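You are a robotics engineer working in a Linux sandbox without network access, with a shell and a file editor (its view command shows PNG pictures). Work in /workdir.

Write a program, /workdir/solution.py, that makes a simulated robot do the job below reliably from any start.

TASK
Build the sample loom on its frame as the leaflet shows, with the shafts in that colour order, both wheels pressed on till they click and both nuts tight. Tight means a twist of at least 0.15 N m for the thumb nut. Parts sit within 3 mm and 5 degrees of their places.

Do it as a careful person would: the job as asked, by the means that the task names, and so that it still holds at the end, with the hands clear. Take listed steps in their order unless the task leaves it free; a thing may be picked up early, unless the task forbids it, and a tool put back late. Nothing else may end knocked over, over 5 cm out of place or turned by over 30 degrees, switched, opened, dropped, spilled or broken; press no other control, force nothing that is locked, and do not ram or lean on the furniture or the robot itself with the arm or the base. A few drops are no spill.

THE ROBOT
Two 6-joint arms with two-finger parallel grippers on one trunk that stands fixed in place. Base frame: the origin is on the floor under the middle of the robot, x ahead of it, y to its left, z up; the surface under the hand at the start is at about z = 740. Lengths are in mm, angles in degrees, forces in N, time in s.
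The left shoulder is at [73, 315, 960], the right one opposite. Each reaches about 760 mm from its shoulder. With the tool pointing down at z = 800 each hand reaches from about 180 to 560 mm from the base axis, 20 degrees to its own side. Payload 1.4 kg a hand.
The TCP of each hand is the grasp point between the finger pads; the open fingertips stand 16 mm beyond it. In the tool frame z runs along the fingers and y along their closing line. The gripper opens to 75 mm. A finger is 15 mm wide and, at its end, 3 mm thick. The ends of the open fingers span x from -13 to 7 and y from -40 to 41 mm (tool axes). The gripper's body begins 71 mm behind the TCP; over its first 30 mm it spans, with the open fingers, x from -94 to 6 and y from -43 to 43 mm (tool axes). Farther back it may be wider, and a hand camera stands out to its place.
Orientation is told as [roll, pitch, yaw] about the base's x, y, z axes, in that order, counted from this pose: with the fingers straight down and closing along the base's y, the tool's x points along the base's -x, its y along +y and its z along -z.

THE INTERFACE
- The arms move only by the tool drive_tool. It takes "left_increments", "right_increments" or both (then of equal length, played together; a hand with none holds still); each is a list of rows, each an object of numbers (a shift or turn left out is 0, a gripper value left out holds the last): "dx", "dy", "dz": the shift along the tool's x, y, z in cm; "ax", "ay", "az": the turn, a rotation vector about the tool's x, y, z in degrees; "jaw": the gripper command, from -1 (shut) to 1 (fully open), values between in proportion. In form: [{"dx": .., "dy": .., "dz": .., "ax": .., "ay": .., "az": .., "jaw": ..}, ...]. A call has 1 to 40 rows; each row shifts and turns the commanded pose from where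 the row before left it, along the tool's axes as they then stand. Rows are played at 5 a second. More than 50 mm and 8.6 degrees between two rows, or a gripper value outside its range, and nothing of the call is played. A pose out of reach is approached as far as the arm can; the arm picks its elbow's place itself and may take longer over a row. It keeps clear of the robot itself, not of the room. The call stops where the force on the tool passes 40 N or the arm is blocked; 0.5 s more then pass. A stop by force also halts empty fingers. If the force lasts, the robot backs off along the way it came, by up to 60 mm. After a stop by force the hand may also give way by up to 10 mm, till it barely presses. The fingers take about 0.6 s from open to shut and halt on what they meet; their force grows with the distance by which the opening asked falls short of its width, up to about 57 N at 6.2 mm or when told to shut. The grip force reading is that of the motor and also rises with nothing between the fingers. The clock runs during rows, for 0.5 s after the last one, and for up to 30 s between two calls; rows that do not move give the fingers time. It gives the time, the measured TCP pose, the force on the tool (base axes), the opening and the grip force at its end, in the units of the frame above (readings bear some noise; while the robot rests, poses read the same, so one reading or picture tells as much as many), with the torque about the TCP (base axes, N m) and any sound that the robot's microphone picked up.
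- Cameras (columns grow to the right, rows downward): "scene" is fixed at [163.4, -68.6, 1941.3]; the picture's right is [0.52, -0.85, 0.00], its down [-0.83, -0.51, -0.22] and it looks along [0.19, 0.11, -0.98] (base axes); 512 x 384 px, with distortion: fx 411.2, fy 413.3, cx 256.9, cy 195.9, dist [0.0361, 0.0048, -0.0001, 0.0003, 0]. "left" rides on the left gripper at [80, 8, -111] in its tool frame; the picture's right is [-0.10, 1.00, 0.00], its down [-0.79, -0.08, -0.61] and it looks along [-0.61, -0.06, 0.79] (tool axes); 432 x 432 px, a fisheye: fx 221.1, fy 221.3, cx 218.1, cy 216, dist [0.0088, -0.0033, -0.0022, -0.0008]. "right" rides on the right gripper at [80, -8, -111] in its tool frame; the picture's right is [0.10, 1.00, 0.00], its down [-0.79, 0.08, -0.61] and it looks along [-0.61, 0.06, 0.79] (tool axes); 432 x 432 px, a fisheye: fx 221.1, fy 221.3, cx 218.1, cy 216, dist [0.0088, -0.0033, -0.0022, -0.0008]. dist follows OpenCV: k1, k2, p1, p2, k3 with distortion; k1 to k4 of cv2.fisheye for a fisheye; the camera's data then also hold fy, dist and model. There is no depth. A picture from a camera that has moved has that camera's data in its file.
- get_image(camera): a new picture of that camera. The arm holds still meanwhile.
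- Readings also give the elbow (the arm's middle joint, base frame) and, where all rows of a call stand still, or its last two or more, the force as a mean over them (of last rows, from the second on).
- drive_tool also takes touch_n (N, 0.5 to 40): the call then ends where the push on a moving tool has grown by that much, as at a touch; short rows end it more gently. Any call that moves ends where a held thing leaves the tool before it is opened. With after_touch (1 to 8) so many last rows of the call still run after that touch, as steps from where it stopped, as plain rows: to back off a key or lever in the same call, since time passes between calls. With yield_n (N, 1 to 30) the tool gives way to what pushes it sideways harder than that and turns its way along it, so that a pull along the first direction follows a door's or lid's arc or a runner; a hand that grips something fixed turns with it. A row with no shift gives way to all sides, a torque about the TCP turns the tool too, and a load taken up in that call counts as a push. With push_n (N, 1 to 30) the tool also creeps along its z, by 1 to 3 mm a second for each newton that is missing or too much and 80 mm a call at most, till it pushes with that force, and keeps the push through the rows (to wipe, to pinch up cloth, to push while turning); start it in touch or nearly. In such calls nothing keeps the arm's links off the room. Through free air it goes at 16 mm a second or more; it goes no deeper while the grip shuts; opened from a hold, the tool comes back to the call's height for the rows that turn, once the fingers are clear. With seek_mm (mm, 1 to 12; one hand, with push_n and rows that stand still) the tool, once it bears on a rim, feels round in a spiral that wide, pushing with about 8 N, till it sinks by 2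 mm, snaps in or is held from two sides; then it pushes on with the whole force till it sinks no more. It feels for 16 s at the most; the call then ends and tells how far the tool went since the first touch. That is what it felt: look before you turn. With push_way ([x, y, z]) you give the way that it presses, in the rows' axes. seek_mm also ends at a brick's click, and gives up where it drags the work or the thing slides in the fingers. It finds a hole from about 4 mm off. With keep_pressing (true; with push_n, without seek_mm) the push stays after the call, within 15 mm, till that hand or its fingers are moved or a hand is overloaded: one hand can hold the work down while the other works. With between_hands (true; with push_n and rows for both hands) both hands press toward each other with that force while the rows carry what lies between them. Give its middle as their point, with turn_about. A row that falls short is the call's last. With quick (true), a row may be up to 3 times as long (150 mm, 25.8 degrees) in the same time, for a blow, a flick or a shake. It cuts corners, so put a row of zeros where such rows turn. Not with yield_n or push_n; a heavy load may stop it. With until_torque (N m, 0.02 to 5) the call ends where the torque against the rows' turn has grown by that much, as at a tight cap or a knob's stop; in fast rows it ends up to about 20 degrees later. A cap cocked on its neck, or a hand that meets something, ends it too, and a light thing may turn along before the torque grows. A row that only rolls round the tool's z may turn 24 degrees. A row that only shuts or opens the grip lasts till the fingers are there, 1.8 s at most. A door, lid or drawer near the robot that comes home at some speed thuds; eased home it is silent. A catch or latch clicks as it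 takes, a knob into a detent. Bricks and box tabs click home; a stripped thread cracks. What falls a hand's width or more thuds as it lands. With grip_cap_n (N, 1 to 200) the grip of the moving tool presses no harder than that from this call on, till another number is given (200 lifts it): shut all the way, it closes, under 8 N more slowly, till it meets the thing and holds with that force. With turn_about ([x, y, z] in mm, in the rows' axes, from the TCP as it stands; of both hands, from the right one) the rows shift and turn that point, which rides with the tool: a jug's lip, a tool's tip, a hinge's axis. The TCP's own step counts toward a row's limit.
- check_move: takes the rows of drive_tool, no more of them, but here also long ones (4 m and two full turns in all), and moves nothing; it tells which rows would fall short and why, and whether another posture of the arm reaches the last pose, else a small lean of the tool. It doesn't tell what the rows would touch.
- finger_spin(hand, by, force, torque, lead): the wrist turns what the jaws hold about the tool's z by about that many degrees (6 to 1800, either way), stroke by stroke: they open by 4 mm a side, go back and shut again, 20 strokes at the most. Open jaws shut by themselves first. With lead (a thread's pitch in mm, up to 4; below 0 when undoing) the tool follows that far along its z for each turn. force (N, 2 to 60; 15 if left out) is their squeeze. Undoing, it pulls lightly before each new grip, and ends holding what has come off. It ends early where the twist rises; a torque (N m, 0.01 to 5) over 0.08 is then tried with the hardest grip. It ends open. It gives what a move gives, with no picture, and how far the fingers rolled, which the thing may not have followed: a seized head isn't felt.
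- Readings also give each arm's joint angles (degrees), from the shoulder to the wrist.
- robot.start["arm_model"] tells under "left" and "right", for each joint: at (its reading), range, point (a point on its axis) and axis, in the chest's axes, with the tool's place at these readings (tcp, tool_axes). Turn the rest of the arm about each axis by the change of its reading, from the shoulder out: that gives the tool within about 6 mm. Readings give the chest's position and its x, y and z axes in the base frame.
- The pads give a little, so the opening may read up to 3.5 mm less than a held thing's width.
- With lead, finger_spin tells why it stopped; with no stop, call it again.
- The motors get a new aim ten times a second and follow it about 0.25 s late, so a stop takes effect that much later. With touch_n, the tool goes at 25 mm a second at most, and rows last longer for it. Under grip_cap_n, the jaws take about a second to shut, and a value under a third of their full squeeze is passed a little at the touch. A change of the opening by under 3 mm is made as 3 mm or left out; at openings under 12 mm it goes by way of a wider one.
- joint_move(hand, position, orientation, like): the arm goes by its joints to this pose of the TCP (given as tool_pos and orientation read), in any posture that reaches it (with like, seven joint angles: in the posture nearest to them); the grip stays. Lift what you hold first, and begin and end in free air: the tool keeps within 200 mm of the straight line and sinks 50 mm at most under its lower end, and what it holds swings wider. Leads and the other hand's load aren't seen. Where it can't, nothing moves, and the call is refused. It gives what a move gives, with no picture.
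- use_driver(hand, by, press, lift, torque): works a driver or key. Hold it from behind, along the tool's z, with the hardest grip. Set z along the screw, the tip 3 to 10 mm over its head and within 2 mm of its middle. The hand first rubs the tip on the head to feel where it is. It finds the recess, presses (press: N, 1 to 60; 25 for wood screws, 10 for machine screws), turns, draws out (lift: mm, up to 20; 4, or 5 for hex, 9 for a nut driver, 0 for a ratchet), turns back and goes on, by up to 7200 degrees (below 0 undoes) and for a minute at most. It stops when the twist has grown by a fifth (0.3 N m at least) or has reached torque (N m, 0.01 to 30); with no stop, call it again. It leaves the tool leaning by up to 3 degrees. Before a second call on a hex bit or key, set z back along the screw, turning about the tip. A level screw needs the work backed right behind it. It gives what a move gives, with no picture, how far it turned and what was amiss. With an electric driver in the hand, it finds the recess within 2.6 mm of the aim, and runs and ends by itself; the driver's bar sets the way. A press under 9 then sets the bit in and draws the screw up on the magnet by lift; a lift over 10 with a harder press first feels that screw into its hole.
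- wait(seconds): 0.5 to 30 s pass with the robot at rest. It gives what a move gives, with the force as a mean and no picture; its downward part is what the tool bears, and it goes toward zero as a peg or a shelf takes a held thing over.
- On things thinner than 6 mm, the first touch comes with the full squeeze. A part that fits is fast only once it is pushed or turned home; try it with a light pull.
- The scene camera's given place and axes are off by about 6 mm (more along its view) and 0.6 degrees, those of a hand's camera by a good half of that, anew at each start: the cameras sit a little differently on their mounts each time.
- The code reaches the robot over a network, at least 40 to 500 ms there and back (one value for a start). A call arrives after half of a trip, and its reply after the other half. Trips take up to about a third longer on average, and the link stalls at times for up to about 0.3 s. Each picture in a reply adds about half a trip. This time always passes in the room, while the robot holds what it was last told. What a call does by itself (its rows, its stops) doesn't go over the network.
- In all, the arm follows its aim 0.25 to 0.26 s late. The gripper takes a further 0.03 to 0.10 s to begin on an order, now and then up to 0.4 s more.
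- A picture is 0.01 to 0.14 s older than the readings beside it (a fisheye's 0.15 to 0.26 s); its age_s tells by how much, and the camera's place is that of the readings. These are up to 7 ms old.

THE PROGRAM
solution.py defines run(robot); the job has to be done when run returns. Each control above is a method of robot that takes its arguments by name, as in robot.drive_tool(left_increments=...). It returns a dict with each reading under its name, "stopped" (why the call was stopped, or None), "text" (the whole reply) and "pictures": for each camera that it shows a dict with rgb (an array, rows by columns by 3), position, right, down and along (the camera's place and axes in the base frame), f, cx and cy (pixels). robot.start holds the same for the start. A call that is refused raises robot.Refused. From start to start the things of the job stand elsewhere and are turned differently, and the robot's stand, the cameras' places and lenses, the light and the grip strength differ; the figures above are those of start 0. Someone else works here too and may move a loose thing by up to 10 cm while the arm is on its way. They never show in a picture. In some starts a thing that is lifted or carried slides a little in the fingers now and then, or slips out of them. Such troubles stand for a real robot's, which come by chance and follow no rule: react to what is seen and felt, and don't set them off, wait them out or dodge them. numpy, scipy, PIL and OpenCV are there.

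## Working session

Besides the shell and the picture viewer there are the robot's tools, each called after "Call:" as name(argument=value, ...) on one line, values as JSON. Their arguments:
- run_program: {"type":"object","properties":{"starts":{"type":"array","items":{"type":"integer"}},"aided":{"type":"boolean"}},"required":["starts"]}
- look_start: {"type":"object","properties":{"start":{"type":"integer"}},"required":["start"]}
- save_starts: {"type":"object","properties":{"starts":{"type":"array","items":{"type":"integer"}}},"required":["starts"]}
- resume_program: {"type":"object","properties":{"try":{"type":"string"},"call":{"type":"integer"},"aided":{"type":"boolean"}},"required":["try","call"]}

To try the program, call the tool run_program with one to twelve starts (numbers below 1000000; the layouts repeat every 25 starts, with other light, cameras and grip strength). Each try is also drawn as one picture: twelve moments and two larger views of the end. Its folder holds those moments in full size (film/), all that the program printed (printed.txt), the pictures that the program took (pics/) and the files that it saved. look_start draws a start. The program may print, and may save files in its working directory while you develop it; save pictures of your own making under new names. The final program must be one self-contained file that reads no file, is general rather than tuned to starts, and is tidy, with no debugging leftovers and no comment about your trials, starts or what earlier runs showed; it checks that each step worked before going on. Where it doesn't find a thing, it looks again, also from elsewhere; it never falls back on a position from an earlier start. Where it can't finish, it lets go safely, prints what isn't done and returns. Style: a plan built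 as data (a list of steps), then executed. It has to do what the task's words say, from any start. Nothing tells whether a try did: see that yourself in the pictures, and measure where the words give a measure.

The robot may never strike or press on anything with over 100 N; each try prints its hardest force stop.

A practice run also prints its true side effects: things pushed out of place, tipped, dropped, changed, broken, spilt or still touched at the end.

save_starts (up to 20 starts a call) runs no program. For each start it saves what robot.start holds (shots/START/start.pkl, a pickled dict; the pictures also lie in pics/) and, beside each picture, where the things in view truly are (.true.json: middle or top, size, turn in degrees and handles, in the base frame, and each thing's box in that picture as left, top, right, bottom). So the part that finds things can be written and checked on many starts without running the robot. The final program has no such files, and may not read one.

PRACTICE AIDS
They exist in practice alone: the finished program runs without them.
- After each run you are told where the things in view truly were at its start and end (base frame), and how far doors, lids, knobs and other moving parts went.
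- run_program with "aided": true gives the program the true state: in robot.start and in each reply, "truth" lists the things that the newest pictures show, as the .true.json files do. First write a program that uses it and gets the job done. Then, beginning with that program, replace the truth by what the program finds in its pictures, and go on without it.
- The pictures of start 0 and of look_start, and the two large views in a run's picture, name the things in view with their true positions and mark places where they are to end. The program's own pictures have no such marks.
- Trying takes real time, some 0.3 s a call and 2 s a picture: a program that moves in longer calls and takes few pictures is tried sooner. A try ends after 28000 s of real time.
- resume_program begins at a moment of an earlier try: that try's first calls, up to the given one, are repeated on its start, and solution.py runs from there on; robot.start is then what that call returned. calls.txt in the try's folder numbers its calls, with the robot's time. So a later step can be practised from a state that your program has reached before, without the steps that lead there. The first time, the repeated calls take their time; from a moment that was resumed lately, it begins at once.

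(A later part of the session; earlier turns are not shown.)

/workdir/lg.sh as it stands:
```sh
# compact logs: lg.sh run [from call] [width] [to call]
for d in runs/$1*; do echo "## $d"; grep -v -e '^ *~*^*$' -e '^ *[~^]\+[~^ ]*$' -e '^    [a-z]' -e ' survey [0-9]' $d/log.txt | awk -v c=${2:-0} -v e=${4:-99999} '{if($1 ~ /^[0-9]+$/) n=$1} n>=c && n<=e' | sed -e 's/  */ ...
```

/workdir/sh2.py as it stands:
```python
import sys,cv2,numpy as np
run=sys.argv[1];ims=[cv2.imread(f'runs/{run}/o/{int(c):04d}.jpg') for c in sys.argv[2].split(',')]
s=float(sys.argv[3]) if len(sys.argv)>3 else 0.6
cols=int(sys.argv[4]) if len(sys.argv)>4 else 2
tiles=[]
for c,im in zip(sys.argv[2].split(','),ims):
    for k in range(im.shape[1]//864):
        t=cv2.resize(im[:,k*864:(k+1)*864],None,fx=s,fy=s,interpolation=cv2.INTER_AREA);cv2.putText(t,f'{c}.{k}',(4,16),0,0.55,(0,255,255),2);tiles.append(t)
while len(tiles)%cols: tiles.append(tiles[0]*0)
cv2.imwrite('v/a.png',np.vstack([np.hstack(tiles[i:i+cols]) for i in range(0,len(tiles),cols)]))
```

```bash
cd /workdir; sh lg.sh 033_start30 341 150 420; sh lg.sh 033_start26 1004 150 1030;  sh lg.sh 033_start26 43 150 130
```

```text
## runs/033_start30
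 341 751s chain right c=2.9 p=[0 -42 19] z=[0 0 -1] y=[1 0 0] | left c=1.8 p=[4 -3 9] z=[-1 0.2 0 ] y=[0 0 1] |
 347 765s look beam 1 share 0.20 seen 49 
 347 765s TROUBLE it is not where it was
 350 772s look beam 1 share 0.28 seen 73 
 353 776s found beam 0.61 [463.7 -433 742.6] [-1.4 -0.2 -1 ]
 358 792s look beam 1 share 0.36 seen 52 
 362 798s found beam 0.61 [513.7 -440.6 746.9] [1.7 -0.1 -0.2]
 365 809s look beam 1 share 0.36 seen 40 
 368 816s found beam 0.61 [515 -451.4 742.5] [1.2 -0 -0.2]
 371 825s look beam 1 share 0.39 seen 50 
 374 831s found beam 0.47 [463.4 -434.1 743 ] [-0.4 0.1 -0.8]
 377 865s found beam 0.50 [463.4 -434.1 743 ] [-0.4 0.1 -0.8]
 380 900s found beam 0.48 [463.4 -434.1 743 ] [-0.4 0.1 -0.8]
 383 937s found beam 0.54 [463.4 -434.1 743 ] [-0.4 0.1 -0.8]
 383 937s TROUBLE did not find it
 386 972s look beam 1 share 0.36 seen 85 
 389 978s found beam 0.46 [463.4 -434.1 742.9] [-0.4 0.1 -0.8]
 392 991s found beam 0.57 [463.7 -435 742.3] [2.4 1.5 179.5]
 395 1002s look beam 1 share 0.25 seen 82 
 398 1008s found beam 0.35 [463.7 -435 742.3] [2.4 1.5 179.5]
 401 1018s found beam 0.51 [463.4 -434.1 742.9] [-0.4 0.1 -0.8]
 404 1053s found beam 0.53 [463.4 -434.1 742.9] [-0.4 0.1 -0.8]
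 407 1087s found beam 0.68 [463.7 -434.2 760 ] [-1.3 -179.3 0.7]
 410 1122s look beam 1 share 0.21 seen 80 
 413 1128s found beam 0.75 [433.7 -415.2 753.3] [0.2 90.4 -1.2]
 416 1165s look beam 1 share 0.34 seen 42 
 416 1165s TROUBLE did not find it
 419 1171s look beam 1 share 0.52 seen 87 
## runs/033_start26
1004 2435s look red 2 share 0.77 seen 310 
1004 2435s seated? [[1.7 -0.7 0 ] [2.3 -0.7 0 ]] [-0.2 -1.1] 310.28 0.77
=== castle top call 1004 t 2435 real 4040 cpu 361
1004 2435s chain right c=4.0 p=[-5 -108 7] z=[0.8 0 -0.6] y=[0 1 0] |
1010 2457s look top 1 share 0.40 seen 69 
1013 2463s look top 1 share 0.36 seen 31 WIDE
1013 2463s TROUBLE it is not where it was
1019 2474s look top 1 share 0.83 seen 193 
1019 2474s chain right c=5.0 p=[-9 -108 11] z=[0.8 -0 -0.6] y=[0 1 0] |
1024 2484s look top 1 share 0.50 seen 95 
1027 2490s look top 1 share 0.20 seen 39 
1027 2490s TROUBLE it is not where it was
## runs/033_start26
 43 112s look top 1 share 0.84 seen 105 
=== front roller call 43 t 112 real 153 cpu 33
 43 112s chain right c=2.1 p=[-0 -3 5] z=[0 0 -1] y=[-1 0 -0] |
 47 127s look roller 1 share 0.86 seen 79 
 50 133s look roller 1 share 0.85 seen 75 
 51 138s closing [0.1 2.5 0.8 -0 -0.1 0 ] [0.1 0.1 -0.2 0.3 0.1 0.2]
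 55 144s look roller 1 share 0.76 seen 33 
 55 144s chain right c=0.0 p=[-0 -5 4] z=[-0 0 -1] y=[-1 -0 0] |
 62 157s look roller 1 share 0.81 seen 36 
 69 173s look roller 2 share 0.81 seen 98 
 69 173s at [[-1 -1.5] [0.6 -1.4]] [38.6 33.8]
 73 179s look roller 2 share 0.80 seen 94 
 73 179s at [[0.5 -1.9] [0 -1.9]] [37.5 36.7]
 77 186s look roller 2 share 0.82 seen 89 
 77 186s at [[0.3 -0.6] [-0.6 -0.6]] [37.5 36.7]
 78 192s entered [[0.3 0.3 0 ] [0.4 0.3 0 ]] [12 14.2]
 79 194s glided [[1.1 2.6 0 ] [1 2.6 0 ]] [2.6 0.2]
 80 196s glided [[0.4 3.5 0 ] [0.9 3.5 0 ]] [2.6 0.2]
 81 201s worked 3.00 [[0.1 3.5 0 ] [0.5 3.5 0 ]] [2.7 -0.3]
 82 207s worked 4.00 [[-0.1 3.4 0 ] [0.3 3.4 0 ]] [2.4 -0.4]
 85 209s look roller 2 share 0.84 seen 86 
 85 209s at [[0.5 3.5] [0.2 3.5]] [1.7 0.5]
 91 217s look roller 2 share 0.85 seen 143 
 91 217s seated? [[-0.3 3.3 0 ] [-0.6 3.3 0 ]] [1.8 0.5] 143.49 0.85
 96 230s look roller 1 share 0.82 seen 89 
 96 230s seated? [[-0.8 3.4 0 ] [-0.3 3.4 0 ]] [1.1 0.9] 89.01 0.82
 99 234s look roller 1 share 0.85 seen 92 
 99 234s seated? [[-0.7 3.4 0 ] [-0.7 3.4 0 ]] [1 1.4] 92.70 0.85
 99 234s TROUBLE it does not sit in its place
 99 234s chain right c=1.4 p=[-0 -2 -1] z=[-0.3 0.2 -1 ] y=[-1 0 0.3] |
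 104 248s look roller 1 share 0.89 seen 80 
 107 254s look roller 1 share 0.97 seen 61 
 109 264s closing [-3.9 -3.8 -1.2 0.2 -0.6 0 ] [-0.2 -0 -0.7 0.4 -0.3 -0.2]
 112 275s closing [-3.6 -2.2 -1.9 0.4 -0.4 -0.3] [-0.2 -0.1 -0.7 0.6 -0 -0.2]
 115 286s closing [-2.5 -2 -0.7 0.2 -0.1 -0.2] [-0.1 0 -0.5 0.5 0 -0.1]
 119 291s look roller 1 share 0.84 seen 33 
 119 291s chain right c=0.0 p=[-0 2 -1] z=[-0.3 0.2 -1 ] y=[-1 -0 0.3] |
 122 295s look roller 1 share 0.82 seen 30 
 129 311s look roller 2 share 0.68 seen 72 
 129 311s at [[-0.7 -1.2] [-1.9 -1.2]] [35.6 34.2]
```

```bash
cd /workdir; python3 sh2.py 033_start30 347,350,353,358 0.55 2; cp v/a.png v/b.png;  python3 sh2.py 033_start26 1010,1013,1024,1027 0.55 2
```

```text
(no output)
```

View /workdir/v/b.png

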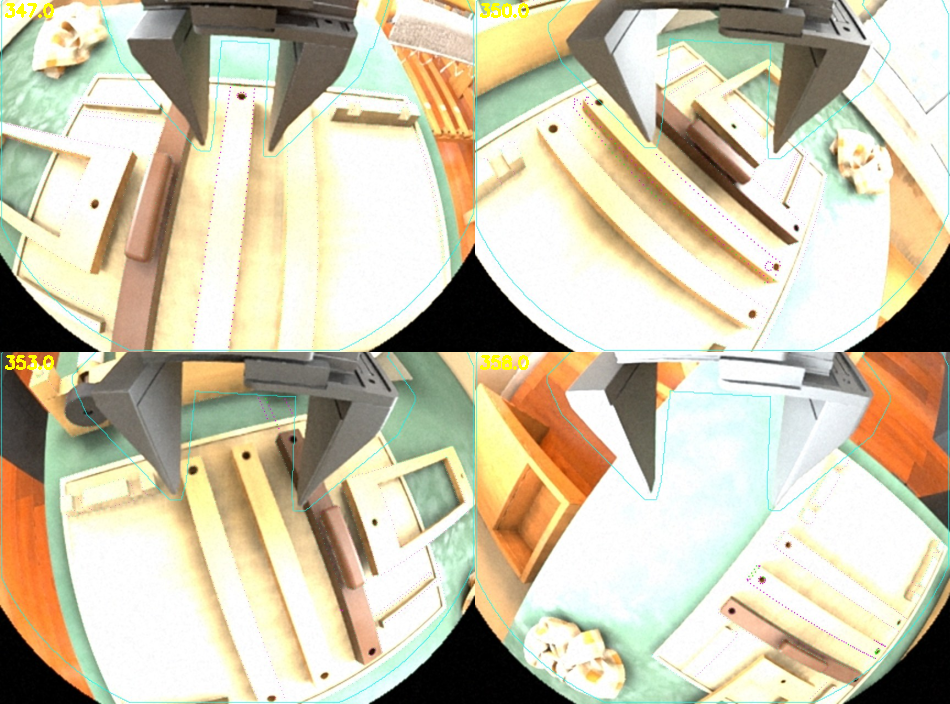

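View /workdir/v/a.png

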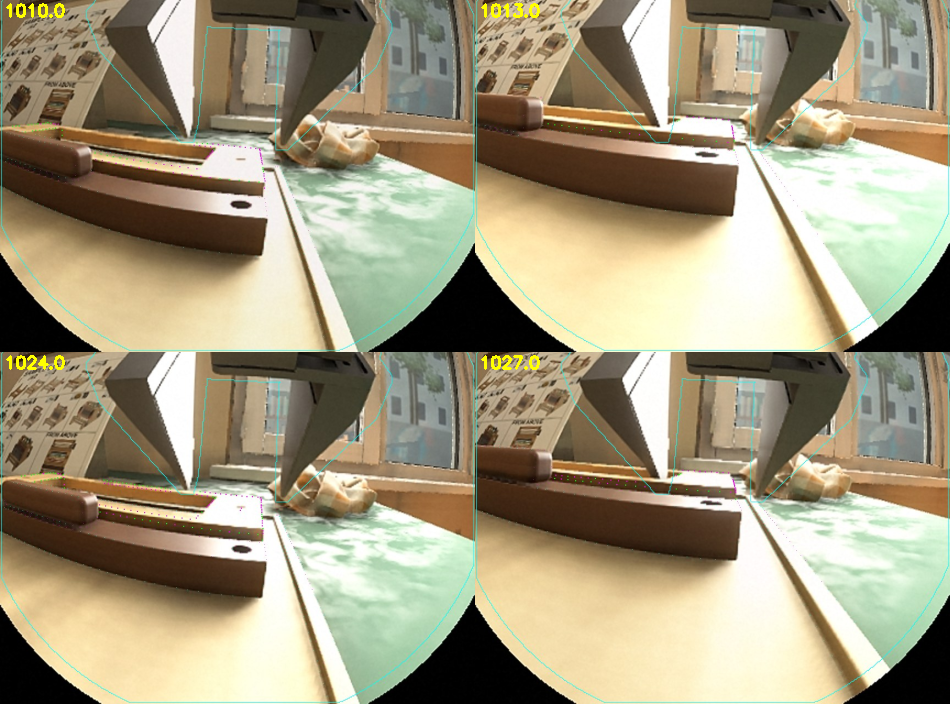

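```bash
cd /workdir; cat src/vis.py src/hand.py; sed -n 1,124p src/shapes.py
```

```text
from shapes import *

# ---------------------------------------------------------------- pictures and edge matching
TABLE_Z = 740.0
LOOK, SHADING = np.array(list(LOOKS.values())), np.array([0.5, -0.08, -0.12])
TO_LIGHT_AND_HUE = np.array([[0.35, 0.45, 0.2], [1, -1, 0], [0.35, 0.35, -0.7]])
FUZZY = [MATERIALS.index(m) for m in ("steel", "brass", "wires")]


class Picture:
    """A hand camera's fisheye picture. Points and rays are in the camera's axes."""

    def __init__(self, data, hidden=None):
        self.rgb, self.fits = np.asarray(data["rgb"]), []
        self.focal = np.array([data["f"], data["fy"]])
        self.centre = np.array([data["cx"], data["cy"]])
        self.angles = np.linspace(0, 1.6, 801)
        self.radii = self.angles * (1 + sum(k * self.angles ** (2 * i + 2) for i, k in enumerate(data["dist"])))
        self.smooth = cv2.GaussianBlur(self.rgb.astype(np.float32), (0, 0), 0.6)
        self.coarse = (np.log(cv2.GaussianBlur(self.smooth, (0, 0), 0.9) + 12) @ TO_LIGHT_AND_HUE.T).astype(np.float32)
        rows, cols = self.rgb.shape[:2]
        free = np.hypot(*np.meshgrid(np.arange(cols) - data["cx"], np.arange(rows) - data["cy"])) < 0.545 * cols
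        free[[0, -1]] = free[:, [0, -1]] = False
        if hidden is not None:
            free &= ~hidden(self)
        self.room = cv2.distanceTransform(free.astype(np.uint8), cv2.DIST_L2, 3)

    def project(self, points):
        across = np.hypot(points[..., 0], points[..., 1]) + 1e-9
        radius = np.interp(np.arctan2(across, points[..., 2]), self.angles, self.radii)
        return points[..., :2] * (radius / across)[..., None] * self.focal + self.centre

    def rays(self, pixels):
        flat = (pixels - self.centre) / self.focal
        angle = np.interp(np.linalg.norm(flat, axis=-1), self.radii, self.angles)[..., None]
        return np.concatenate([unit(flat) * np.sin(angle), np.cos(angle)], -1)

    @staticmethod
    def sample(image, pixels):
        pixels = pixels.astype(np.float32)
        return cv2.remap(image, pixels[..., 0], pixels[..., 1], cv2.INTER_LINEAR)

    def clearance(self, pixels):
        """How far pixels lie from the rim of the picture and from the hand itself."""
        col, row = np.clip(np.round(pixels).astype(int), 0, np.array(self.room.shape[::-1]) - 1).T
        return self.room[row, col].T


def cast(bodies, camera, rays):
    """What the rays meet: distance, body number (-1 for the table), material and normal."""
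    rays = rays @ camera[:3, :3].T
    distance = np.minimum((camera[2, 3] - TABLE_Z + 15) / np.maximum(-rays[:, 2], 1e-6), 5000)
    who, material, normal = np.full(len(rays), -1), np.zeros(len(rays), int), np.tile(Z, (len(rays), 1))
    for number, (shape, place) in enumerate(bodies):
        hit, d, m, n = shape.cast(apply(inv(place), camera[:3, 3]), rays @ place[:3, :3])
        nearer = d < distance[hit]
        hit = hit[nearer]
        distance[hit], who[hit], material[hit], normal[hit] = d[nearer], number, m[nearer], n[nearer] @ place[:3, :3].T
    return distance, who, material, normal


def visible_edges(picture, camera, bodies, wanted, gap=2.5, clip=True):
    """Edge samples of the wanted bodies that should show cleanly, with the colour step expected across each."""
    found = []
    for number in wanted:
        shape, place = bodies[number]
        local = inv(camera) @ place
        rows = shape.outline(inv(local)[:3, 3])
        points = apply(local, shape.points(rows))
        pixels = picture.project(points)
        tangent = picture.project(points + 0.5 * rows[:, 4:7] @ local[:3, :3].T) - pixels
        keep = ((picture.clearance(pixels) > 3) | (not clip)) & (points[:, 2] > 20) & (np.linalg.norm(tangent, axis=1) > 0.08)
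        cells = np.c_[pixels[keep] // gap, np.round(unit(tangent[keep])), np.linalg.norm(points[keep], axis=1) // 6]
        keep = np.flatnonzero(keep)[np.unique(cells, axis=0, return_index=True)[1]]
        found.append((np.full(len(keep), number), rows[keep], shape.points(rows[keep]), pixels[keep],
                      unit(tangent[keep])[:, ::-1] * (1, -1), np.linalg.norm(points[keep], axis=1)))
    names = "body", "row", "point", "pixel", "normal", "range"
    edges = {name: np.concatenate([f[i] for f in found]) for i, name in enumerate(names)}

    def beside(px):
        spots = edges["pixel"] + np.array(both(px))[:, None, None] * edges["normal"]
        return [a.reshape(2, len(edges["body"]), *a.shape[1:]) for a in cast(bodies, camera, picture.rays(spots).reshape(-1, 3))]

    distance, who = beside(0.05)[:2]
    keep = ((who == edges["body"]) & (np.abs(distance - edges["range"]) < 2.5)).any(0) & (distance.min(0) > edges["range"] - 3)
    edges = {name: values[keep] for name, values in edges.items()}
    (distance, who, material, normal), (_, who_far, material_far, normal_far) = beside(0.5), beside(2.2)
    clean = ((who == who_far) & (material == material_far) & ((normal * normal_far).sum(2) > 0.6)).all(0)
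    look = LOOK[material] + SHADING * (normal_far[..., 2:] - 1)
    edges.update(step=look[1] - look[0], look=look.swapaxes(0, 1), who=who.T, material=material.T)
    edges["vague"] = np.isin(material, FUZZY).any(0) | (distance.max(0) > 900)
    distinct = (material[0] != material[1]) | ((normal[0] * normal[1]).sum(1) < 0.5) | (np.abs(distance[0] - distance[1]) > 8)
    keep = clean & distinct
    return {name: values[keep] for name, values in edges.items()}


def unshaded(difference):
    """A difference in look, less the change of hue that comes with more or less light."""
    return difference + difference[..., :1] * (0, 0.13, 0.18)


def edge_candidates(picture, edges, reach, count=4):
    """Colour steps across each edge sample: their offsets (px) and how well each suits the expected step."""
    offsets = np.arange(-reach - 2, reach + 2.1, 0.5)
    normal = edges["normal"][:, None]
    line = edges["pixel"][:, None] + offsets[:, None] * normal
    colour = sum(picture.sample(picture.smooth, line + s * normal[..., ::-1] * (1, -1)) for s in (-1.2, 0, 1.2)) / 3
    slope = np.linalg.norm(colour[:, 2:] - colour[:, :-2], axis=2)[:, 2:-2]
    look = np.log(colour + 12) @ TO_LIGHT_AND_HUE.T
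    step = look[:, 8:] - look[:, :-8]
    before, here, after = slope[:, :-2], slope[:, 1:-1], slope[:, 2:]
    expected = edges["step"][:, None]
    spread = np.array([0.35, 0.07, 0.08]) + np.array([0.15, 0.2, 0.2]) * np.abs(expected) + 0.15 * edges["vague"][:, None, None]
    misfit = ((unshaded(step - expected) / spread) ** 2).sum(2)
    strength = (step * step * (1, 3, 3)).sum(2)
    suits = strength / (strength + 0.15 ** 2) * (1 + misfit / 6) ** -3
    suits *= (here > before) & (here >= after) & (here > 2.0) & (picture.clearance(line[:, 4:-4]) > 2)
    exact = offsets[4:-4] + 0.25 * (before - after) / np.minimum(before - 2 * here + after, -1e-6)
    best = np.argsort(-suits, 1)[:, :count]
    return np.take_along_axis(exact, best, 1), np.take_along_axis(suits, best, 1)


def edge_rows(picture, local, edges, pick):
    """How far (px) edge samples move across themselves with a nudge of their body."""
    points, normal = edges["point"][pick], edges["normal"][pick]
    seen = apply(local, points)
    pixels = picture.project(seen)
    gradient = np.stack([((picture.project(seen + 0.1 * axis) - pixels) * normal).sum(1) * 10 for axis in local[:3, :3].T], 1)
    return np.c_[gradient, np.cross(points, gradient)]
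from track import *
import functools
from scipy.spatial.distance import cdist

# ---------------------------------------------------------------- the shape of the hand (tool axes)
FINGER_SECTIONS = np.array([(16, -9, 5.5, 3), (-12, -33, 5.5, 7.5), (-30, -50, 6.5, 14), (-46, -69, 7.5, 23), (-55, -92, 9, 27), (-72, -92, 9, 27)])


def finger_points(opening, step):
    """Points all over both fingers, from their sections (z, lowest x, highest x, thickness)."""
    points = []
    for z in np.union1d(np.linspace(16, -72, int(88 / step) + 1), [-55]):
        low, high, thick = (np.interp(-z, -FINGER_SECTIONS[:, 0], FINGER_SECTIONS[:, i]) for i in (1, 2, 3))
        points += [(x, y, z) for x in np.linspace(low, high, int((high - low) / step) + 2) for y in (0, thick)]
    one = np.array(points) + Y * opening / 2
    return one, one * (1, -1, 1)


HAND_BALLS = np.array([(x, y, -84, 15) for x in np.linspace(-82, -3, 5) for y in np.linspace(-29, 29, 4)]
                      + [(-44, 0, z, 31) for z in (-112, -132, -152, -175)] + [(x, 0, -126, 11) for x in (-5, 12, 29, 46, 63)]
                      + [(88, y, -121, 19) for y in both(8)], float)
TABLE = Shape([box("table", (150, 1500), both(1500), (0, TABLE_Z))], 500)
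STAND = Shape([box("black", (-200, 161), both(485), (0, 878)), box("black", (-200, 133), both(375), (878, 908)),
               box("black", (-100, 0), both(45), (895, 2000))] + [box("black", (0, 125), (s * 245, s * 355), (895, 1005)) for s in both(1)], 500)


def as_balls(points, radius=0.0):
    return np.c_[points, np.full(len(points), radius)]


def moved_balls(t, balls):
    return np.c_[apply(t, balls[:, :3]), balls[:, 3]]


@functools.lru_cache(maxsize=None)
def hand_balls(opening, step=8):
    return np.vstack([as_balls(np.vstack(finger_points(opening, step))), HAND_BALLS])


LINK_BALLS = {1: as_balls(np.linspace((0, 0, 140), (0, 0, UPPER_ARM), 4), 42), 2: as_balls(np.linspace((30, 0, 50), (215, 0, 60), 6), 38),
              3: np.array([(0, -14, 0, 32), (0, 14, 0, 32), (30, 0, 20, 35), (WRIST, 0, 45, 37), (WRIST, 0, 72, 37)], float)}


def arm_balls(hand, q, opening):
    """Balls (x, y, z, radius) that cover the hand and the links."""
    links = link_poses(hand, q)
    return np.vstack([moved_balls(links[-1], hand_balls(round(opening)))] + [moved_balls(links[k], b) for k, b in LINK_BALLS.items()])


def clearance(balls, bodies, enough=30.0):
    """The least gap between the balls and the bodies (shape, pose); no more than enough."""
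    least = enough
    for shape, place in bodies:
        local = apply(inv(place), balls[:, :3])
        near = np.maximum(shape.bounds[0] - local, local - shape.bounds[1]).max(1) - balls[:, 3] < least
        if near.any():
            least = min(least, (shape.distance(local[near]) - balls[near, 3]).min())
    return least


def gap_between(a, b, enough=30.0):
    """The least gap between two sets of balls; no more than enough."""
    for _ in range(2):
        low, high = (b[:, :3] - b[:, 3:]).min(0) - enough, (b[:, :3] + b[:, 3:]).max(0) + enough
        a, b = b, a[((a[:, :3] + a[:, 3:] > low) & (a[:, :3] - a[:, 3:] < high)).all(1)]
        if not len(b):
            return enough
    return min(enough, (cdist(a[:, :3], b[:, :3]) - a[:, 3:] - b[:, 3]).min())


def outline_mask(picture, outlines, margin=3):
    mask = np.zeros(picture.rgb.shape[:2], np.uint8)
    for points in outlines:
        if (points[:, 2] > 0).any():
            cv2.fillConvexPoly(mask, cv2.convexHull(np.round(picture.project(points[points[:, 2] > 0])).astype(np.int32)), 1)
    return cv2.dilate(mask, np.ones((2 * margin + 1,) * 2)) > 0


def own_hand_mask(picture, arm):
    palm = np.array([(x, y, z) for x in (-92, 7) for y in np.linspace(-48, 48, 9) for z in (-68, -110)])
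    return outline_mask(picture, [apply(inv(arm.camera.value), points) for points in (*finger_points(arm.opening, 15), palm)])


def hands_mask(picture, arm):
    """The pixels in an arm's camera that its own hand and the other arm take up."""
    other, to_camera = arm.other, inv(arm.camera.place)
    fingers = [apply(to_camera @ other.place, points[part]) for points in finger_points(other.opening, 8)
               for part in (points[:, 2] > -17, points[:, 2] < -7)]
    balls = moved_balls(to_camera, arm_balls(other.hand, other.joints, 0))
    outlines = [ball[:3] + ball[3] * unit(np.mgrid[-1:2, -1:2, -1:2].reshape(3, -1).T) for ball in balls[balls[:, 3] > 0]]
    return own_hand_mask(picture, arm) | outline_mask(picture, fingers, 0) | outline_mask(picture, outlines)
from geo import *

# ---------------------------------------------------------------- solids made of boxes and cylinders
# How each material looks when it faces up: log brightness, red over green, and yellow over blue.
LOOKS = {
    "table": (4.44, -0.05, 0.17), "wood": (5.05, 0.19, 0.32), "tray": (4.74, 0.17, 0.28), "peg": (5.22, 0.1, 0.21),
    "dark": (4.45, 0.27, 0.29), "cloth": (5.4, 0.05, 0.09), "steel": (5.04, 0.06, 0.12), "black": (4.25, 0.09, 0.12),
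    "brass": (4.8, 0.25, 0.72), "hole": (4.07, 0.34, 0.52), "red": (4.7, 0.72, 0.39), "yellow": (5.1, 0.2, 0.65),
    "green": (4.68, -0.34, 0.18), "blue": (4.58, -0.18, -0.22), "wires": (4.85, 0.1, 0.19)}
MATERIALS = list(LOOKS)


def box(material, x, y, z):
    return MATERIALS.index(material), -1, np.sort(np.array([x, y, z], float), 1).T


def rod(material, axis, centre, radius, span):
    """A cylinder along an axis; centre gives the two other coordinates."""
    limits = [(c - radius, c + radius) for c in centre]
    limits.insert(axis, span)
    return MATERIALS.index(material), axis, np.sort(np.array(limits, float), 1).T


def both(half):
    return -half, half


class Shape:
    def __init__(self, solids, spacing=5.0):
        self.material = np.array([s[0] for s in solids])
        self.axis = np.array([s[1] for s in solids])
        self.lo = np.array([s[2][0] for s in solids])
        self.hi = np.array([s[2][1] for s in solids])
        self.spacing = spacing
        self.edges = self._fixed_edges()
        self.bounds = np.array([self.lo.min(0), self.hi.max(0)])
        skin = self.points(self.outline(np.array([900.0, 1, 1])))
        self.skin = skin[np.unique(np.round(skin / 7), axis=0, return_index=True)[1]]

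    def _along(self, length):
        n = max(1, int(round(length / self.spacing)), 2 if length > 5 else 1)
        return (np.arange(n) + 0.5) / n

    def _material_at(self, points):
        u = (points[:, None] - self.lo) / (self.hi - self.lo) * 2 - 1
        inside = (np.abs(u) < 1).all(2)
        across = np.arange(3) != self.axis[:, None]
        inside &= (self.axis < 0) | ((u * u * across).sum(2) < 1)
        return np.where(inside.any(1), self.material[inside.argmax(1)], -1)

    def _fixed_edges(self):
        """Samples (solid, place within its box, tangent) of the edges that show on the surface."""
        rows = []
        for k, (axis, size) in enumerate(zip(self.axis, self.hi - self.lo)):
            for a in range(3) if axis < 0 else [axis]:
                ea, eb, ec = np.roll(np.eye(3), -a, 0)
                if axis < 0:
                    rows += [np.r_[k, s * ea + i * eb + j * ec, ea, eb]
                             for s in self._along(size[a]) for i in (0, 1) for j in (0, 1) if size[a] > 2.5]
                    continue
                n = max(10, int(np.pi * (size @ eb) / self.spacing * 1.3))
                for angle in np.arange(n) * 2 * np.pi / n:
                    out = np.cos(angle) * eb + np.sin(angle) * ec
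                    rows += [np.r_[k, end * ea + (eb + ec + out) / 2, np.cross(ea, out), out] for end in (0, 1)]
        rows = np.array(rows)
        points = self.points(rows)
        u, v = rows[:, 7:10] * 0.08, np.cross(rows[:, 4:7], rows[:, 7:10]) * 0.08
        a, b, c, d = (self._material_at(points + i * u + j * v) for i, j in ((1, 1), (1, -1), (-1, -1), (-1, 1)))
        keep = ~((a == b) & (c == d) | (a == d) & (b == c)) & (np.min([a, b, c, d], 0) < 0)
        _, first = np.unique(np.round(points[keep] / 0.7), axis=0, return_index=True)
        return rows[keep][np.sort(first), :7]

    def points(self, rows):
        k = rows[:, 0].astype(int)
        return self.lo[k] + rows[:, 1:4] * (self.hi[k] - self.lo[k])

    def outline(self, eye):
        """Edge samples as seen from a point: the fixed ones and the cylinders' flanks."""
        rows = [self.edges]
        for k in np.flatnonzero((self.axis >= 0) & (self.material != MATERIALS.index("hole"))):
            size, ea = self.hi[k] - self.lo[k], np.eye(3)[self.axis[k]]
            to_eye = (eye - (self.lo[k] + self.hi[k]) / 2) * (1 - ea)
            ratio = size[self.axis[k] - 1] / 2 / (np.linalg.norm(to_eye) + 1e-9)
            if ratio < 0.9:
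                s = self._along(size @ ea)[:, None]
                for side in both(np.sqrt(1 - ratio ** 2)):
                    out = ratio * unit(to_eye) + side * np.cross(ea, unit(to_eye))
                    rows.append(np.c_[np.full(len(s), k), s * ea + (1 - ea + out) / 2, np.tile(ea, (len(s), 1))])
        return np.vstack(rows)

    def distance(self, points):
        """From each point to the surface (below 0 inside)."""
        d = np.abs(points[:, None] - (self.lo + self.hi) / 2) - (self.hi - self.lo) / 2
        for k in np.flatnonzero(self.axis >= 0):
            across, radius = np.arange(3) != self.axis[k], (self.hi[k] - self.lo[k])[self.axis[k] - 1] / 2
            d[:, k, across] = np.c_[np.linalg.norm(d[:, k, across] + radius, axis=1) - radius, np.full(len(d), -1e3)]
        return (np.linalg.norm(np.maximum(d, 0), axis=2) + np.minimum(d.max(2), 0)).min(1)

    def cast(self, eye, rays):
        """The rays that hit, and for each its distance, material and surface normal."""
        recip = 1 / np.where(np.abs(rays) < 1e-9, 1e-9, rays)
        a, b = (self.lo.min(0) - eye) * recip, (self.hi.max(0) - eye) * recip
        some = np.flatnonzero(np.maximum(np.minimum(a, b).max(1), 0) < np.maximum(a, b).min(1))
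        rays, recip = rays[some], recip[some].T[:, :, None].astype(np.float32)
        a = (self.lo - eye).T[:, None].astype(np.float32) * recip
        b = (self.hi - eye).T[:, None].astype(np.float32) * recip
        enter, leave = np.minimum(a, b), np.maximum(a, b)
        for k in np.flatnonzero(self.axis >= 0):
            across = np.arange(3) != self.axis[k]
            d, o = rays[:, across], (eye - (self.lo[k] + self.hi[k]) / 2)[across]
            dd, od = (d * d).sum(1) + 1e-12, d @ o
            square = od * od - dd * (o @ o - ((self.hi[k] - self.lo[k])[across][0] / 2) ** 2)
            half = np.where(square > 0, np.sqrt(np.abs(square)), -1.0)
            enter[across, :, k], leave[across, :, k] = (-od - half) / dd, (-od + half) / dd
        near = enter.max(0)
        near[(near > leave.min(0)) | (near < 0)] = np.inf
        k = near.argmin(1)
        hit = np.flatnonzero(np.isfinite(near[np.arange(len(k)), k]))
        k, rays = k[hit], rays[hit]
        distance, face = near[hit, k], enter[:, hit, k].argmax(0)
        normal = -np.eye(3)[face] * np.sign(rays)
        radial = (eye + rays * distance[:, None] - (self.lo[k] + self.hi[k]) / 2) * (np.arange(3) != self.axis[k, None])
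        flank = (self.axis[k] >= 0) & (face != self.axis[k])
        return some[hit], distance, self.material[k], np.where(flank[:, None], unit(radial), normal)
```

```bash
cd /workdir; sh lg.sh 033_start26 296 130 370 ; sh lg.sh 033_start27 126 130 152; sh lg.sh 033_start26 455 130 540 | grep -v ' look '
```

```text
## runs/033_start26
 296 715s chain right c=4.2 p=[-2 -8 6] z=[0.2 0.6 -0.7] y=[-1 0 -0.3] |
 304 736s look wheel 1 share 0.00 seen 0 
 309 746s look wheel 2 share 0.52 seen 19 
 313 752s look wheel 2 share 0.55 seen 17 
 315 763s closing [1.1 1.4 -0.6 -0.4 0.3 -0.2] [0.3 -0.6 0.4 0.7 0 -0.1]
 319 769s look wheel 1 share 0.44 seen 26 
 319 769s chain right c=0.0 p=[-2 -11 5] z=[0.2 0.6 -0.8] y=[-1 -0 -0.3] |
 328 791s look wheel 1 share 0.53 seen 22 
 334 805s look wheel 2 share 0.61 seen 44 
 334 805s at [[2.4 0 -3.7]] [22.6]
 338 812s look wheel 2 share 0.69 seen 43 
 338 812s at [[1.4 0 -1.5]] [20.9]
 342 818s look wheel 2 share 0.67 seen 44 
 342 818s at [[0.9 0 -1.4]] [20.7]
 343 824s entered [[1.3 0 -2.3]] [13.9]
 344 830s worked 2.00 [[2.9 0 -1.4]] [11.5]
 347 837s entered [[0.9 0 0.7]] [8.6]
 348 843s worked 2.00 [[1.2 0 -0.1]] [1.9]
 351 845s look wheel 2 share 0.74 seen 30 WIDE
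 351 845s at [[1.2 0 -0.4]] [0.4]
 357 854s look wheel 2 share 0.77 seen 63 
 357 854s seated? [[0.6 0 -0.2]] [0.8] 63.89 0.77
 357 854s chain right c=0.9 p=[-19 9 17] z=[0.7 0.3 -0.7] y=[-0.2 1 0.2] |
 363 869s look wheel 1 share 0.36 seen 44 
 363 869s TROUBLE it is not where it was
 366 874s found wheel 0.68 [608.5 -191.3 756.8] [0.7 1.2 1.7]
 369 884s look wheel 1 share 0.12 seen 50 
## runs/033_start27
 126 268s look roller 2 share 0.80 seen 103 
 126 268s seated? [[-0.1 0.4 0 ] [-0.6 0.4 0 ]] [0.7 -0.1] 103.89 0.80
=== front wheel call 126 t 268 real 372 cpu 46
 126 268s chain right c=1.4 p=[2 -7 7] z=[-0.2 0.5 -0.8] y=[-1 0 0.3] | left c=0.5 p=[3 0 -19] z=[-0 0 1] y=[0 1 0] | right c=2.7 
 135 307s look wheel 1 share 0.87 seen 19 
 138 312s look wheel 1 share 0.40 seen 6 
 140 322s closing [-7.8 -2.5 -4.5 0.7 -0.9 -0.7] [0.1 0.9 -1.3 0.6 -0 0 ]
 143 332s closing [-5.5 -2.6 -3.4 0.2 -0.5 -0.2] [-0.1 1 -1.8 0.7 -0.2 -0.1]
 146 342s closing [-3.1 -1.7 -1.8 0 -0.3 -0.4] [-0.1 1.1 -1.6 0.7 -0.2 -0.4]
 149 350s TROUBLE the right hand does not hold it (opening 0 mm)
## runs/033_start26
 455 1159s TROUBLE found no way to hold it that reaches its place
 455 1159s TROUBLE found no way to hold it that reaches its place
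 455 1159s TROUBLE found no way to hold it that reaches its place
 455 1159s TROUBLE found no way to hold it that reaches its place
=== back beam call 455 t 1159 real 1730 cpu 219
 455 1159s chain right c=3.0 p=[0 -40 21] z=[0 -0.2 -1 ] y=[1 0 0] | left c=1.7 p=[5 -3 9] z=[-1 0 0] y=[0 0 1] |
 465 1216s closing [0.3 0.4 -1.4 -0.2 -0.1 0.3] [-0.3 -1.2 0.7 0.3 0.1 -0.3]
 469 1222s chain right c=0.0 p=[0 -40 23] z=[0 -0.2 -1 ] y=[1 -0 0] | left c=1.8 p=[4 -3 9] z=[-1 0.2 0 ] y=[0 0 1] |
 486 1263s closing [-0.4 -0.4 0.9 -0.1 -0.1 -0.1] [-0.1 0.1 -0.1 0.1 -0.2 -0.2]
 492 1271s chain left c=0.0 p=[3 -3 9] z=[-1 0.2 -0 ] y=[-0 -0 1] |
 502 1298s at [[-1.3 3.4] [-0.5 3.4]] [23.7 25 ]
 506 1305s at [[0.3 1.5] [1.1 1.5]] [20.5 20.1]
 510 1311s at [[0.1 0.4] [0.2 0.4]] [21.7 22.2]
 511 1317s entered [[0.8 -0.3 0 ] [0.8 -0.3 0 ]] [6.8 7.1]
 512 1319s glided [[0.8 0.4 0 ] [0.9 0.4 0 ]] [1.1 2.5]
 513 1320s glided [[0.8 -0 0 ] [0.9 -0 0 ]] [0.1 0.3]
 516 1321s at [[0.6 -0 ] [1.1 -0 ]] [-0.2 0.5]
 522 1330s seated? [[1.2 0.5 0 ] [0.3 0.7 0 ]] [10.5 1.1] 167.24 0.97
 530 1351s seated? [[-2.4 1.6 0 ] [-0.4 1.7 0 ]] [9 1.6] 114.51 0.86
 533 1355s seated? [[-2.7 1.7 0 ] [-0.3 1.8 0 ]] [8.1 1.3] 94.51 0.79
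 533 1355s TROUBLE it does not sit in its place
 533 1355s chain right c=3.4 p=[5 3 9] z=[-1 -0 0] y=[0 0 -1] |
```

```bash
cd /workdir; python3 sh2.py 033_start26 363,516,522,530 0.5 2; cp v/a.png v/b.png;  python3 sh2.py 033_start27 135,138,152,155 0.5 2; sh lg.sh 033_start32 356 130 443 | grep -v ' look ' | tail -22;  sh lg.sh 033_start29 311 130 409 | grep -v ' look ' | cut -c1-110
```

```text
 404 858s at [[4.5 -0.7] [5.3 -0.7]] [21.4 22.9]
 408 863s at [[3.2 1.1] [3.1 1.1]] [22.9 21.7]
 412 868s at [[2.4 1.4] [2.5 1.4]] [23.8 22.4]
 413 873s entered [[0.9 0.5 0 ] [0.4 0.6 0 ]] [8.1 11.1]
 414 878s worked 2.00 [[0.8 1.4 0 ] [4.4 1.5 0 ]] [0.8 -1.2]
 415 880s glided [[1 1.2 0 ] [5.3 1.3 0 ]] [0.3 1.3]
 418 881s at [[1.3 -0.4] [2.2 -0.4]] [-0.3 0.6]
 424 888s seated? [[0.5 0.1 0 ] [0.2 0.1 0 ]] [5.2 6.9] 127.19 0.94
 431 912s seated? [[0.6 0.1 0 ] [0.2 0.1 0 ]] [5.2 6.9] 130.96 0.10
 434 918s seated? [[0.6 0.1 0 ] [0.2 0.1 0 ]] [5.2 6.9] 133.61 0.08
 434 918s TROUBLE it does not sit in its place
 437 925s found beam 0.29 [580.6 -157.6 841.4] [-0.6 -1.4 -0.8]
 440 937s found beam 0.91 [469.3 -290.6 741.8] [0.3 0.9 89.3]
 443 944s TROUBLE found no way to hold it that reaches its place
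 443 944s TROUBLE found no way to hold it that reaches its place
 443 944s TROUBLE found no way to hold it that reaches its place
 443 944s TROUBLE found no way to hold it that reaches its place
 443 944s TROUBLE found no way to hold it that reaches its place
 443 944s TROUBLE found no way to hold it that reaches its place
 443 944s TROUBLE found no way to hold it that reaches its place
=== front beam call 443 t 944 real 1577 cpu 200
 443 944s chain right c=3.6 p=[0 2 19] z=[0 0 -1] y=[1 0 0] |
## runs/033_start29
 311 718s seated? [[0.3 0.3 0 ] [0.4 0.3 0 ]] [-0.2 0.2] 187.07 0.82
=== front beam call 311 t 718 real 1153 cpu 237
 311 718s chain right c=3.5 p=[0 2 19] z=[0 0 -1] y=[1 0 0] |
 318 732s TROUBLE it is not where it was
 327 744s found beam 0.56 [447.3 -442.7 742.3] [0.6 0.5 176.9]
 330 752s chain right c=5.3 p=[0 -2 22] z=[0 0 -1] y=[-1 0 0] |
 344 784s closing [-0.7 0.1 -11.9 -0.3 -0.1 -0 ] [-0.4 0.4 -0.7 0.2 -0.2 -0.4]
 347 794s closing [1.5 0.5 -11.6 -0 0.3 -0.1] [-0.4 0.4 -0.8 0.4 -0.3 -0.5]
 350 804s closing [0.9 -0.7 -11.6 -0.2 0.3 -0 ] [-0.4 0.4 -0.8 0.5 -0.1 -0.2]
 356 813s chain right c=0.0 p=[1 -1 39] z=[0 0 -1] y=[-1 0 -0] |
 371 846s at [[-1.6 12.3] [-2.8 12.3]] [14 14.2]
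 375 852s at [[-1.2 0.8] [-0.6 0.8]] [17.7 19.3]
 376 857s entered [[0.2 0.6 0 ] [0.1 0.6 0 ]] [9.4 9.2]
 377 862s worked 2.00 [[0.5 0.3 0 ] [-0 0.3 0 ]] [7.7 8.9]
 378 867s worked 2.00 [[0.4 0.5 0 ] [-0.1 0.5 0 ]] [7.4 9.1]
 379 873s worked 3.00 [[0.6 0.4 0 ] [-0.1 0.4 0 ]] [7.1 9.2]
 380 878s worked 4.00 [[0.3 0.5 0 ] [0 0.5 0 ]] [6.7 9.4]
 383 879s at [[-0.4 -1.4] [0.2 -1.1]] [1.6 14 ]
 389 886s at [[-2.7 3.4] [-2.2 3.4]] [18.5 19.4]
 393 892s at [[-0.2 1.2] [-0.7 1.2]] [20.6 21 ]
 394 897s entered [[0.4 -0.3 0 ] [0.8 -0.3 0 ]] [10.2 10.6]
 395 902s worked 2.00 [[0.2 0.1 0 ] [-0.6 0.1 0 ]] [6.9 9.6]
 398 908s entered [[-0.1 0.9 0 ] [-0.5 0.9 0 ]] [8.2 9.2]
 399 914s worked 2.50 [[-0.1 0.6 0 ] [-0.9 0.6 0 ]] [6.9 9.3]
 402 920s entered [[-0.2 1.1 0 ] [-0.2 1.1 0 ]] [9.4 9.4]
 403 926s worked 3.00 [[0.3 0.5 0 ] [0.3 0.5 0 ]] [6.8 9.4]
 406 932s entered [[-0.6 0.2 0 ] [-0.7 0.2 0 ]] [12.2 13.1]
 407 937s worked 3.50 [[0.2 -0.1 0 ] [-1.4 -0 0 ]] [6.1 10.9]
 409 940s TROUBLE it would not go in
 409 940s chain right c=0.0 p=[1 -12 47] z=[-0 0.1 -1 ] y=[-1 0 0] |[ WARN:0@0.010] global loadsave.cpp:275 findDecoder imread_('runs/033_start27/o/0152.jpg'): can't open/read file: check file path/integrity
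[ WARN:0@0.010] global loadsave.cpp:275 findDecoder imread_('runs/033_start27/o/0155.jpg'): can't open/read file: check file path/integrity
Traceback (most recent call last):
  File "/workdir/sh2.py", line 7, in <module>
    for k in range(im.shape[1]//864):
                   ^^^^^^^^
AttributeError: 'NoneType' object has no attribute 'shape'
```

View /workdir/v/b.png

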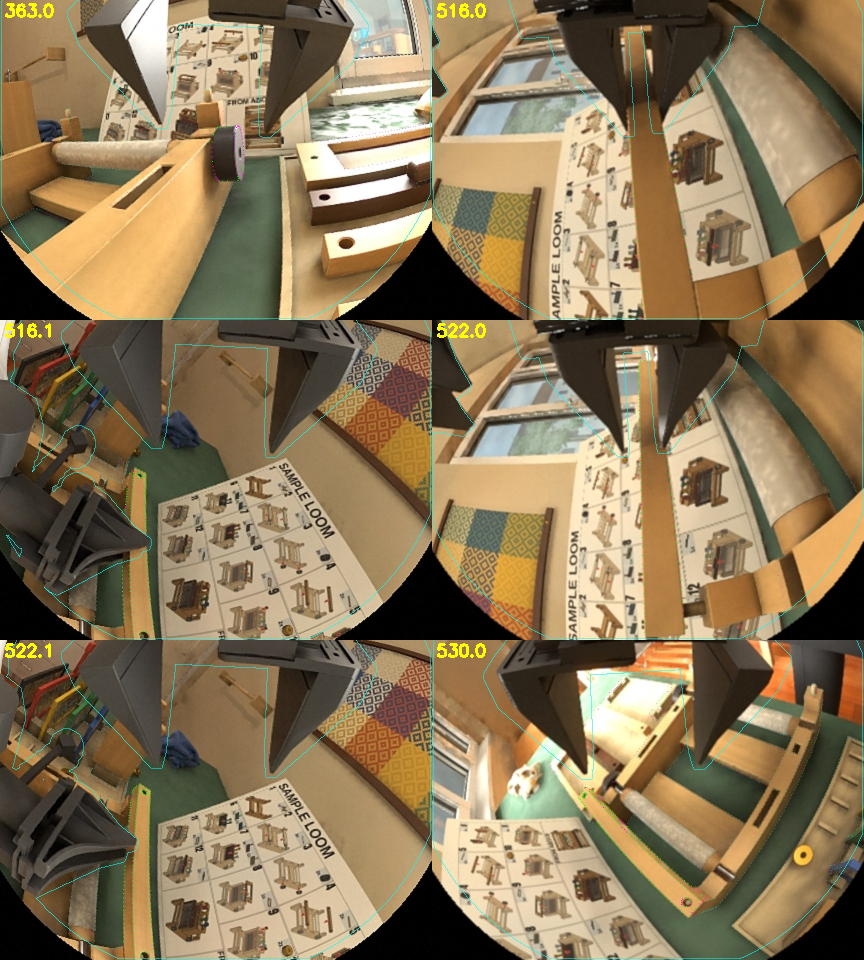

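View /workdir/v/a.png

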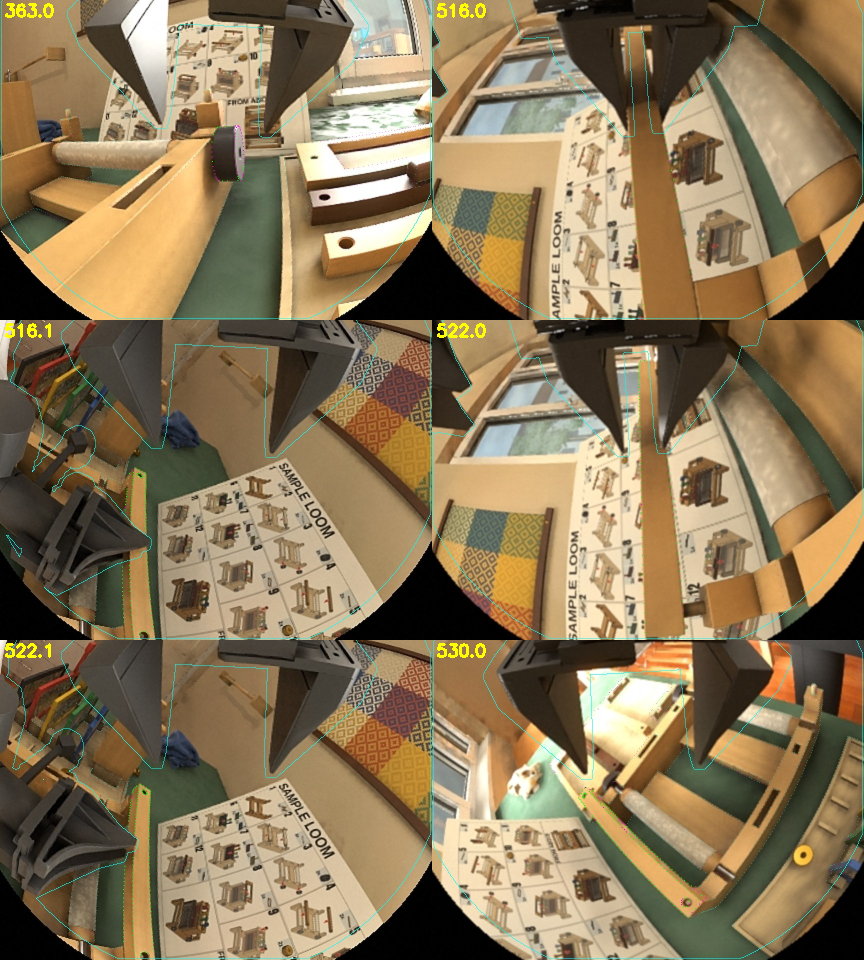

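```bash
cd /workdir; python3 sh2.py 033_start27 135,138,365,405 0.5 2; sh lg.sh 033_start27 149 110 365 | grep -v ' look ' | grep -v ' at ' | head -40;  sh lg.sh 033_start26 660 130 790 | grep -v ' look ' | cut -c1-120 | tail -22
```

```text
## runs/033_start27
 149 350s TROUBLE the right hand does not hold it (opening 0 mm)
 164 384s found wheel 0.68 [431.2 66.7 760.6] [2 0.7 176.1]
 170 399s found wheel 0.47 [430 65.5 761.8] [2 0 173]
 175 414s found wheel 0.17 [430.1 65.5 761.8] [2 0 173]
 180 430s found wheel 0.31 [351.8 57.4 780.3] [0 1.2 -4.3]
 185 452s found wheel 0.76 [430 67.5 760 ] [-4.6 -88.6 -5.8]
 196 494s found wheel 0.35 [429.1 66.4 763.3] [-4.4 -88.6 -6.3]
 200 513s found wheel 0.42 [429.2 66.3 763.2] [-4.4 -88.6 -6.3]
 200 513s TROUBLE did not find it
 208 548s found wheel 0.38 [351.8 57.4 779.8] [0 1.2 -4.3]
 212 563s found wheel 0.55 [351.8 57.4 779.9] [0 1.2 -4.3]
 215 569s found wheel 0.55 [337.7 106.2 762.4] [1.3 1.4 97.2]
 223 590s found wheel 0.78 [430.8 67.7 757.5] [-3.9 -88.6 -3.6]
 226 603s chain right c=2.9 p=[7 -7 0] z=[-0.9 0.5 -0 ] y=[-0 0 1] | left c=0.5 p=[-18 0 -3] z=[1 0 0.2] y=[0 
 242 652s TROUBLE it is not where it was
 254 683s found wheel 0.67 [429.4 66.5 759.7] [-3.6 -88.6 -3.4]
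 263 717s found wheel 0.47 [429.5 66.4 759.7] [-3.6 -88.6 -3.4]
 266 725s found wheel 0.63 [429 64.9 760.7] [126.5 -4.2 123.6]
 272 739s found wheel 0.71 [430.9 65.7 761.4] [-2.5 -88.6 -3 ]
 276 759s chain right c=2.2 p=[7 -7 0] z=[-0.9 0.5 -0 ] y=[-0 0 1] | left c=0.5 p=[-18 0 -3] z=[1 0 0.2] y=[0 
 285 794s TROUBLE it is not where it was
 291 808s chain right c=1.7 p=[7 -10 0] z=[-0.9 0.5 -0 ] y=[-0 0 1] | left c=0.5 p=[-18 0 -3] z=[1 0 0.2] y=[0
 306 856s closing [-1.6 0.1 -0.8 0.3 -0.2 0.1] [-0.3 1.3 -1.7 1 -0.2 -0 ]
 310 862s chain right c=0.0 p=[7 -10 0] z=[-0.9 0.5 -0 ] y=[0 0 1] |
 336 914s entered [[-0.2 0 0.9]] [5.4]
 337 915s glided [[-0.9 0 1.2]] [0.5]
 346 924s seated? [[-0.2 0 0.8]] [1.5] 64.12 0.73
 346 924s chain right c=1.7 p=[26 9 -6] z=[-0.9 0.2 -0.3] y=[0.2 1 -0.1] |
 357 955s closing [-0.1 -1.2 0.6 -0.3 -0 0.2] [-0.1 1.6 -1.6 0.4 -0.1 -0 ]
 >> drive_tool heard: snap
 358 961s pinch 48.60 17.40
 358 961s pinch 48.60 17.40
 358 961s pinch 48.60 17.40
=== back wheel call 360 t 965 real 1325 cpu 220
 360 965s chain right c=6.9 p=[-0 -12 10] z=[0 0.5 -0.9] y=[-1 0 -0] |
 365 976s TROUBLE it is not where it was
 664 1679s entered [[-0.4 -0.7 0 ] [-0.4 -0.4 0 ]] [15.8 15.8]
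 665 1681s glided [[1.8 0 0 ] [1.8 -0 0 ]] [0 0.4]
 668 1682s at [[0.1 -0.1] [0.1 -0.2]] [0.4 0.4]
 674 1692s seated? [[-0.3 -0.3 0 ] [-0.3 -0.2 0 ]] [0.4 0.3] 221.33 0.75
=== right post call 674 t 1692 real 2641 cpu 297
 674 1692s chain left c=1.0 p=[1 0 128] z=[-0.6 0 -0.8] y=[0 -1 0] | right c=1.4 p=[-33 0 87] z=[1 0 -0.2] y=[0 1 0] | l
 685 1720s closing [1.3 0.3 0.7 0.2 0.3 -0.2] [0 0.1 -0.4 0.5 0 -0.1]
 689 1726s chain left c=0.0 p=[2 -0 127] z=[-0.6 0 -0.8] y=[-0 -1 -0] | right c=1.4 p=[-44 0 131] z=[0.9 0 -0.3] y=[0 1 
 705 1764s closing [1.5 0.3 -0.7 -0 0.2 -0.1] [0.4 -0.4 -0.2 0.8 0.3 -0 ]
 711 1772s chain right c=0.0 p=[-46 0 130] z=[0.9 -0 -0.3] y=[0 1 0] | left c=2.9 p=[40 0 129] z=[-0.9 0 -0.3] y=[0 -1 0
 725 1805s closing [0.8 -1.2 1.1 -0.1 -0.2 0 ] [0 0.2 -0.4 0.4 0.2 -0.1]
 731 1813s chain left c=0.0 p=[39 0 128] z=[-0.9 -0 -0.3] y=[0 -1 0] |
 741 1839s at [[-1.9 -1 ] [-1.9 -0.8]] [26.1 26.5]
 745 1847s at [[-1 -0.1] [-1 -0.1]] [29.8 30 ]
 746 1854s entered [[-0.4 0.6 0 ] [-0.4 0.4 0 ]] [15.8 15.9]
 747 1856s glided [[3 0.6 0 ] [3 0.4 0 ]] [0.7 0 ]
 750 1857s at [[0.3 -0 ] [0.3 -0.2]] [0.3 0.1]
 756 1867s seated? [[0.1 -0.5 0 ] [0.1 -0.5 0 ]] [0.3 0.4] 120.93 0.77
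=== blue shaft call 756 t 1867 real 2968 cpu 311
 756 1867s chain left c=2.5 p=[0 102 92] z=[0 0 -1] y=[1 0 0] | right c=1.2 p=[1 -66 174] z=[1 0 0] y=[0 1 0] |
 770 1907s closing [-0.8 -0.4 1.4 0.1 -0.1 -0.3] [-0.1 0.1 -0.9 0.8 0.2 0.1]
 774 1913s chain left c=0.0 p=[-0 102 91] z=[-0 0 -1] y=[1 0 -0] | right c=1.2 p=[1 -66 174] z=[1 0 0] y=[0 1 0] |
```

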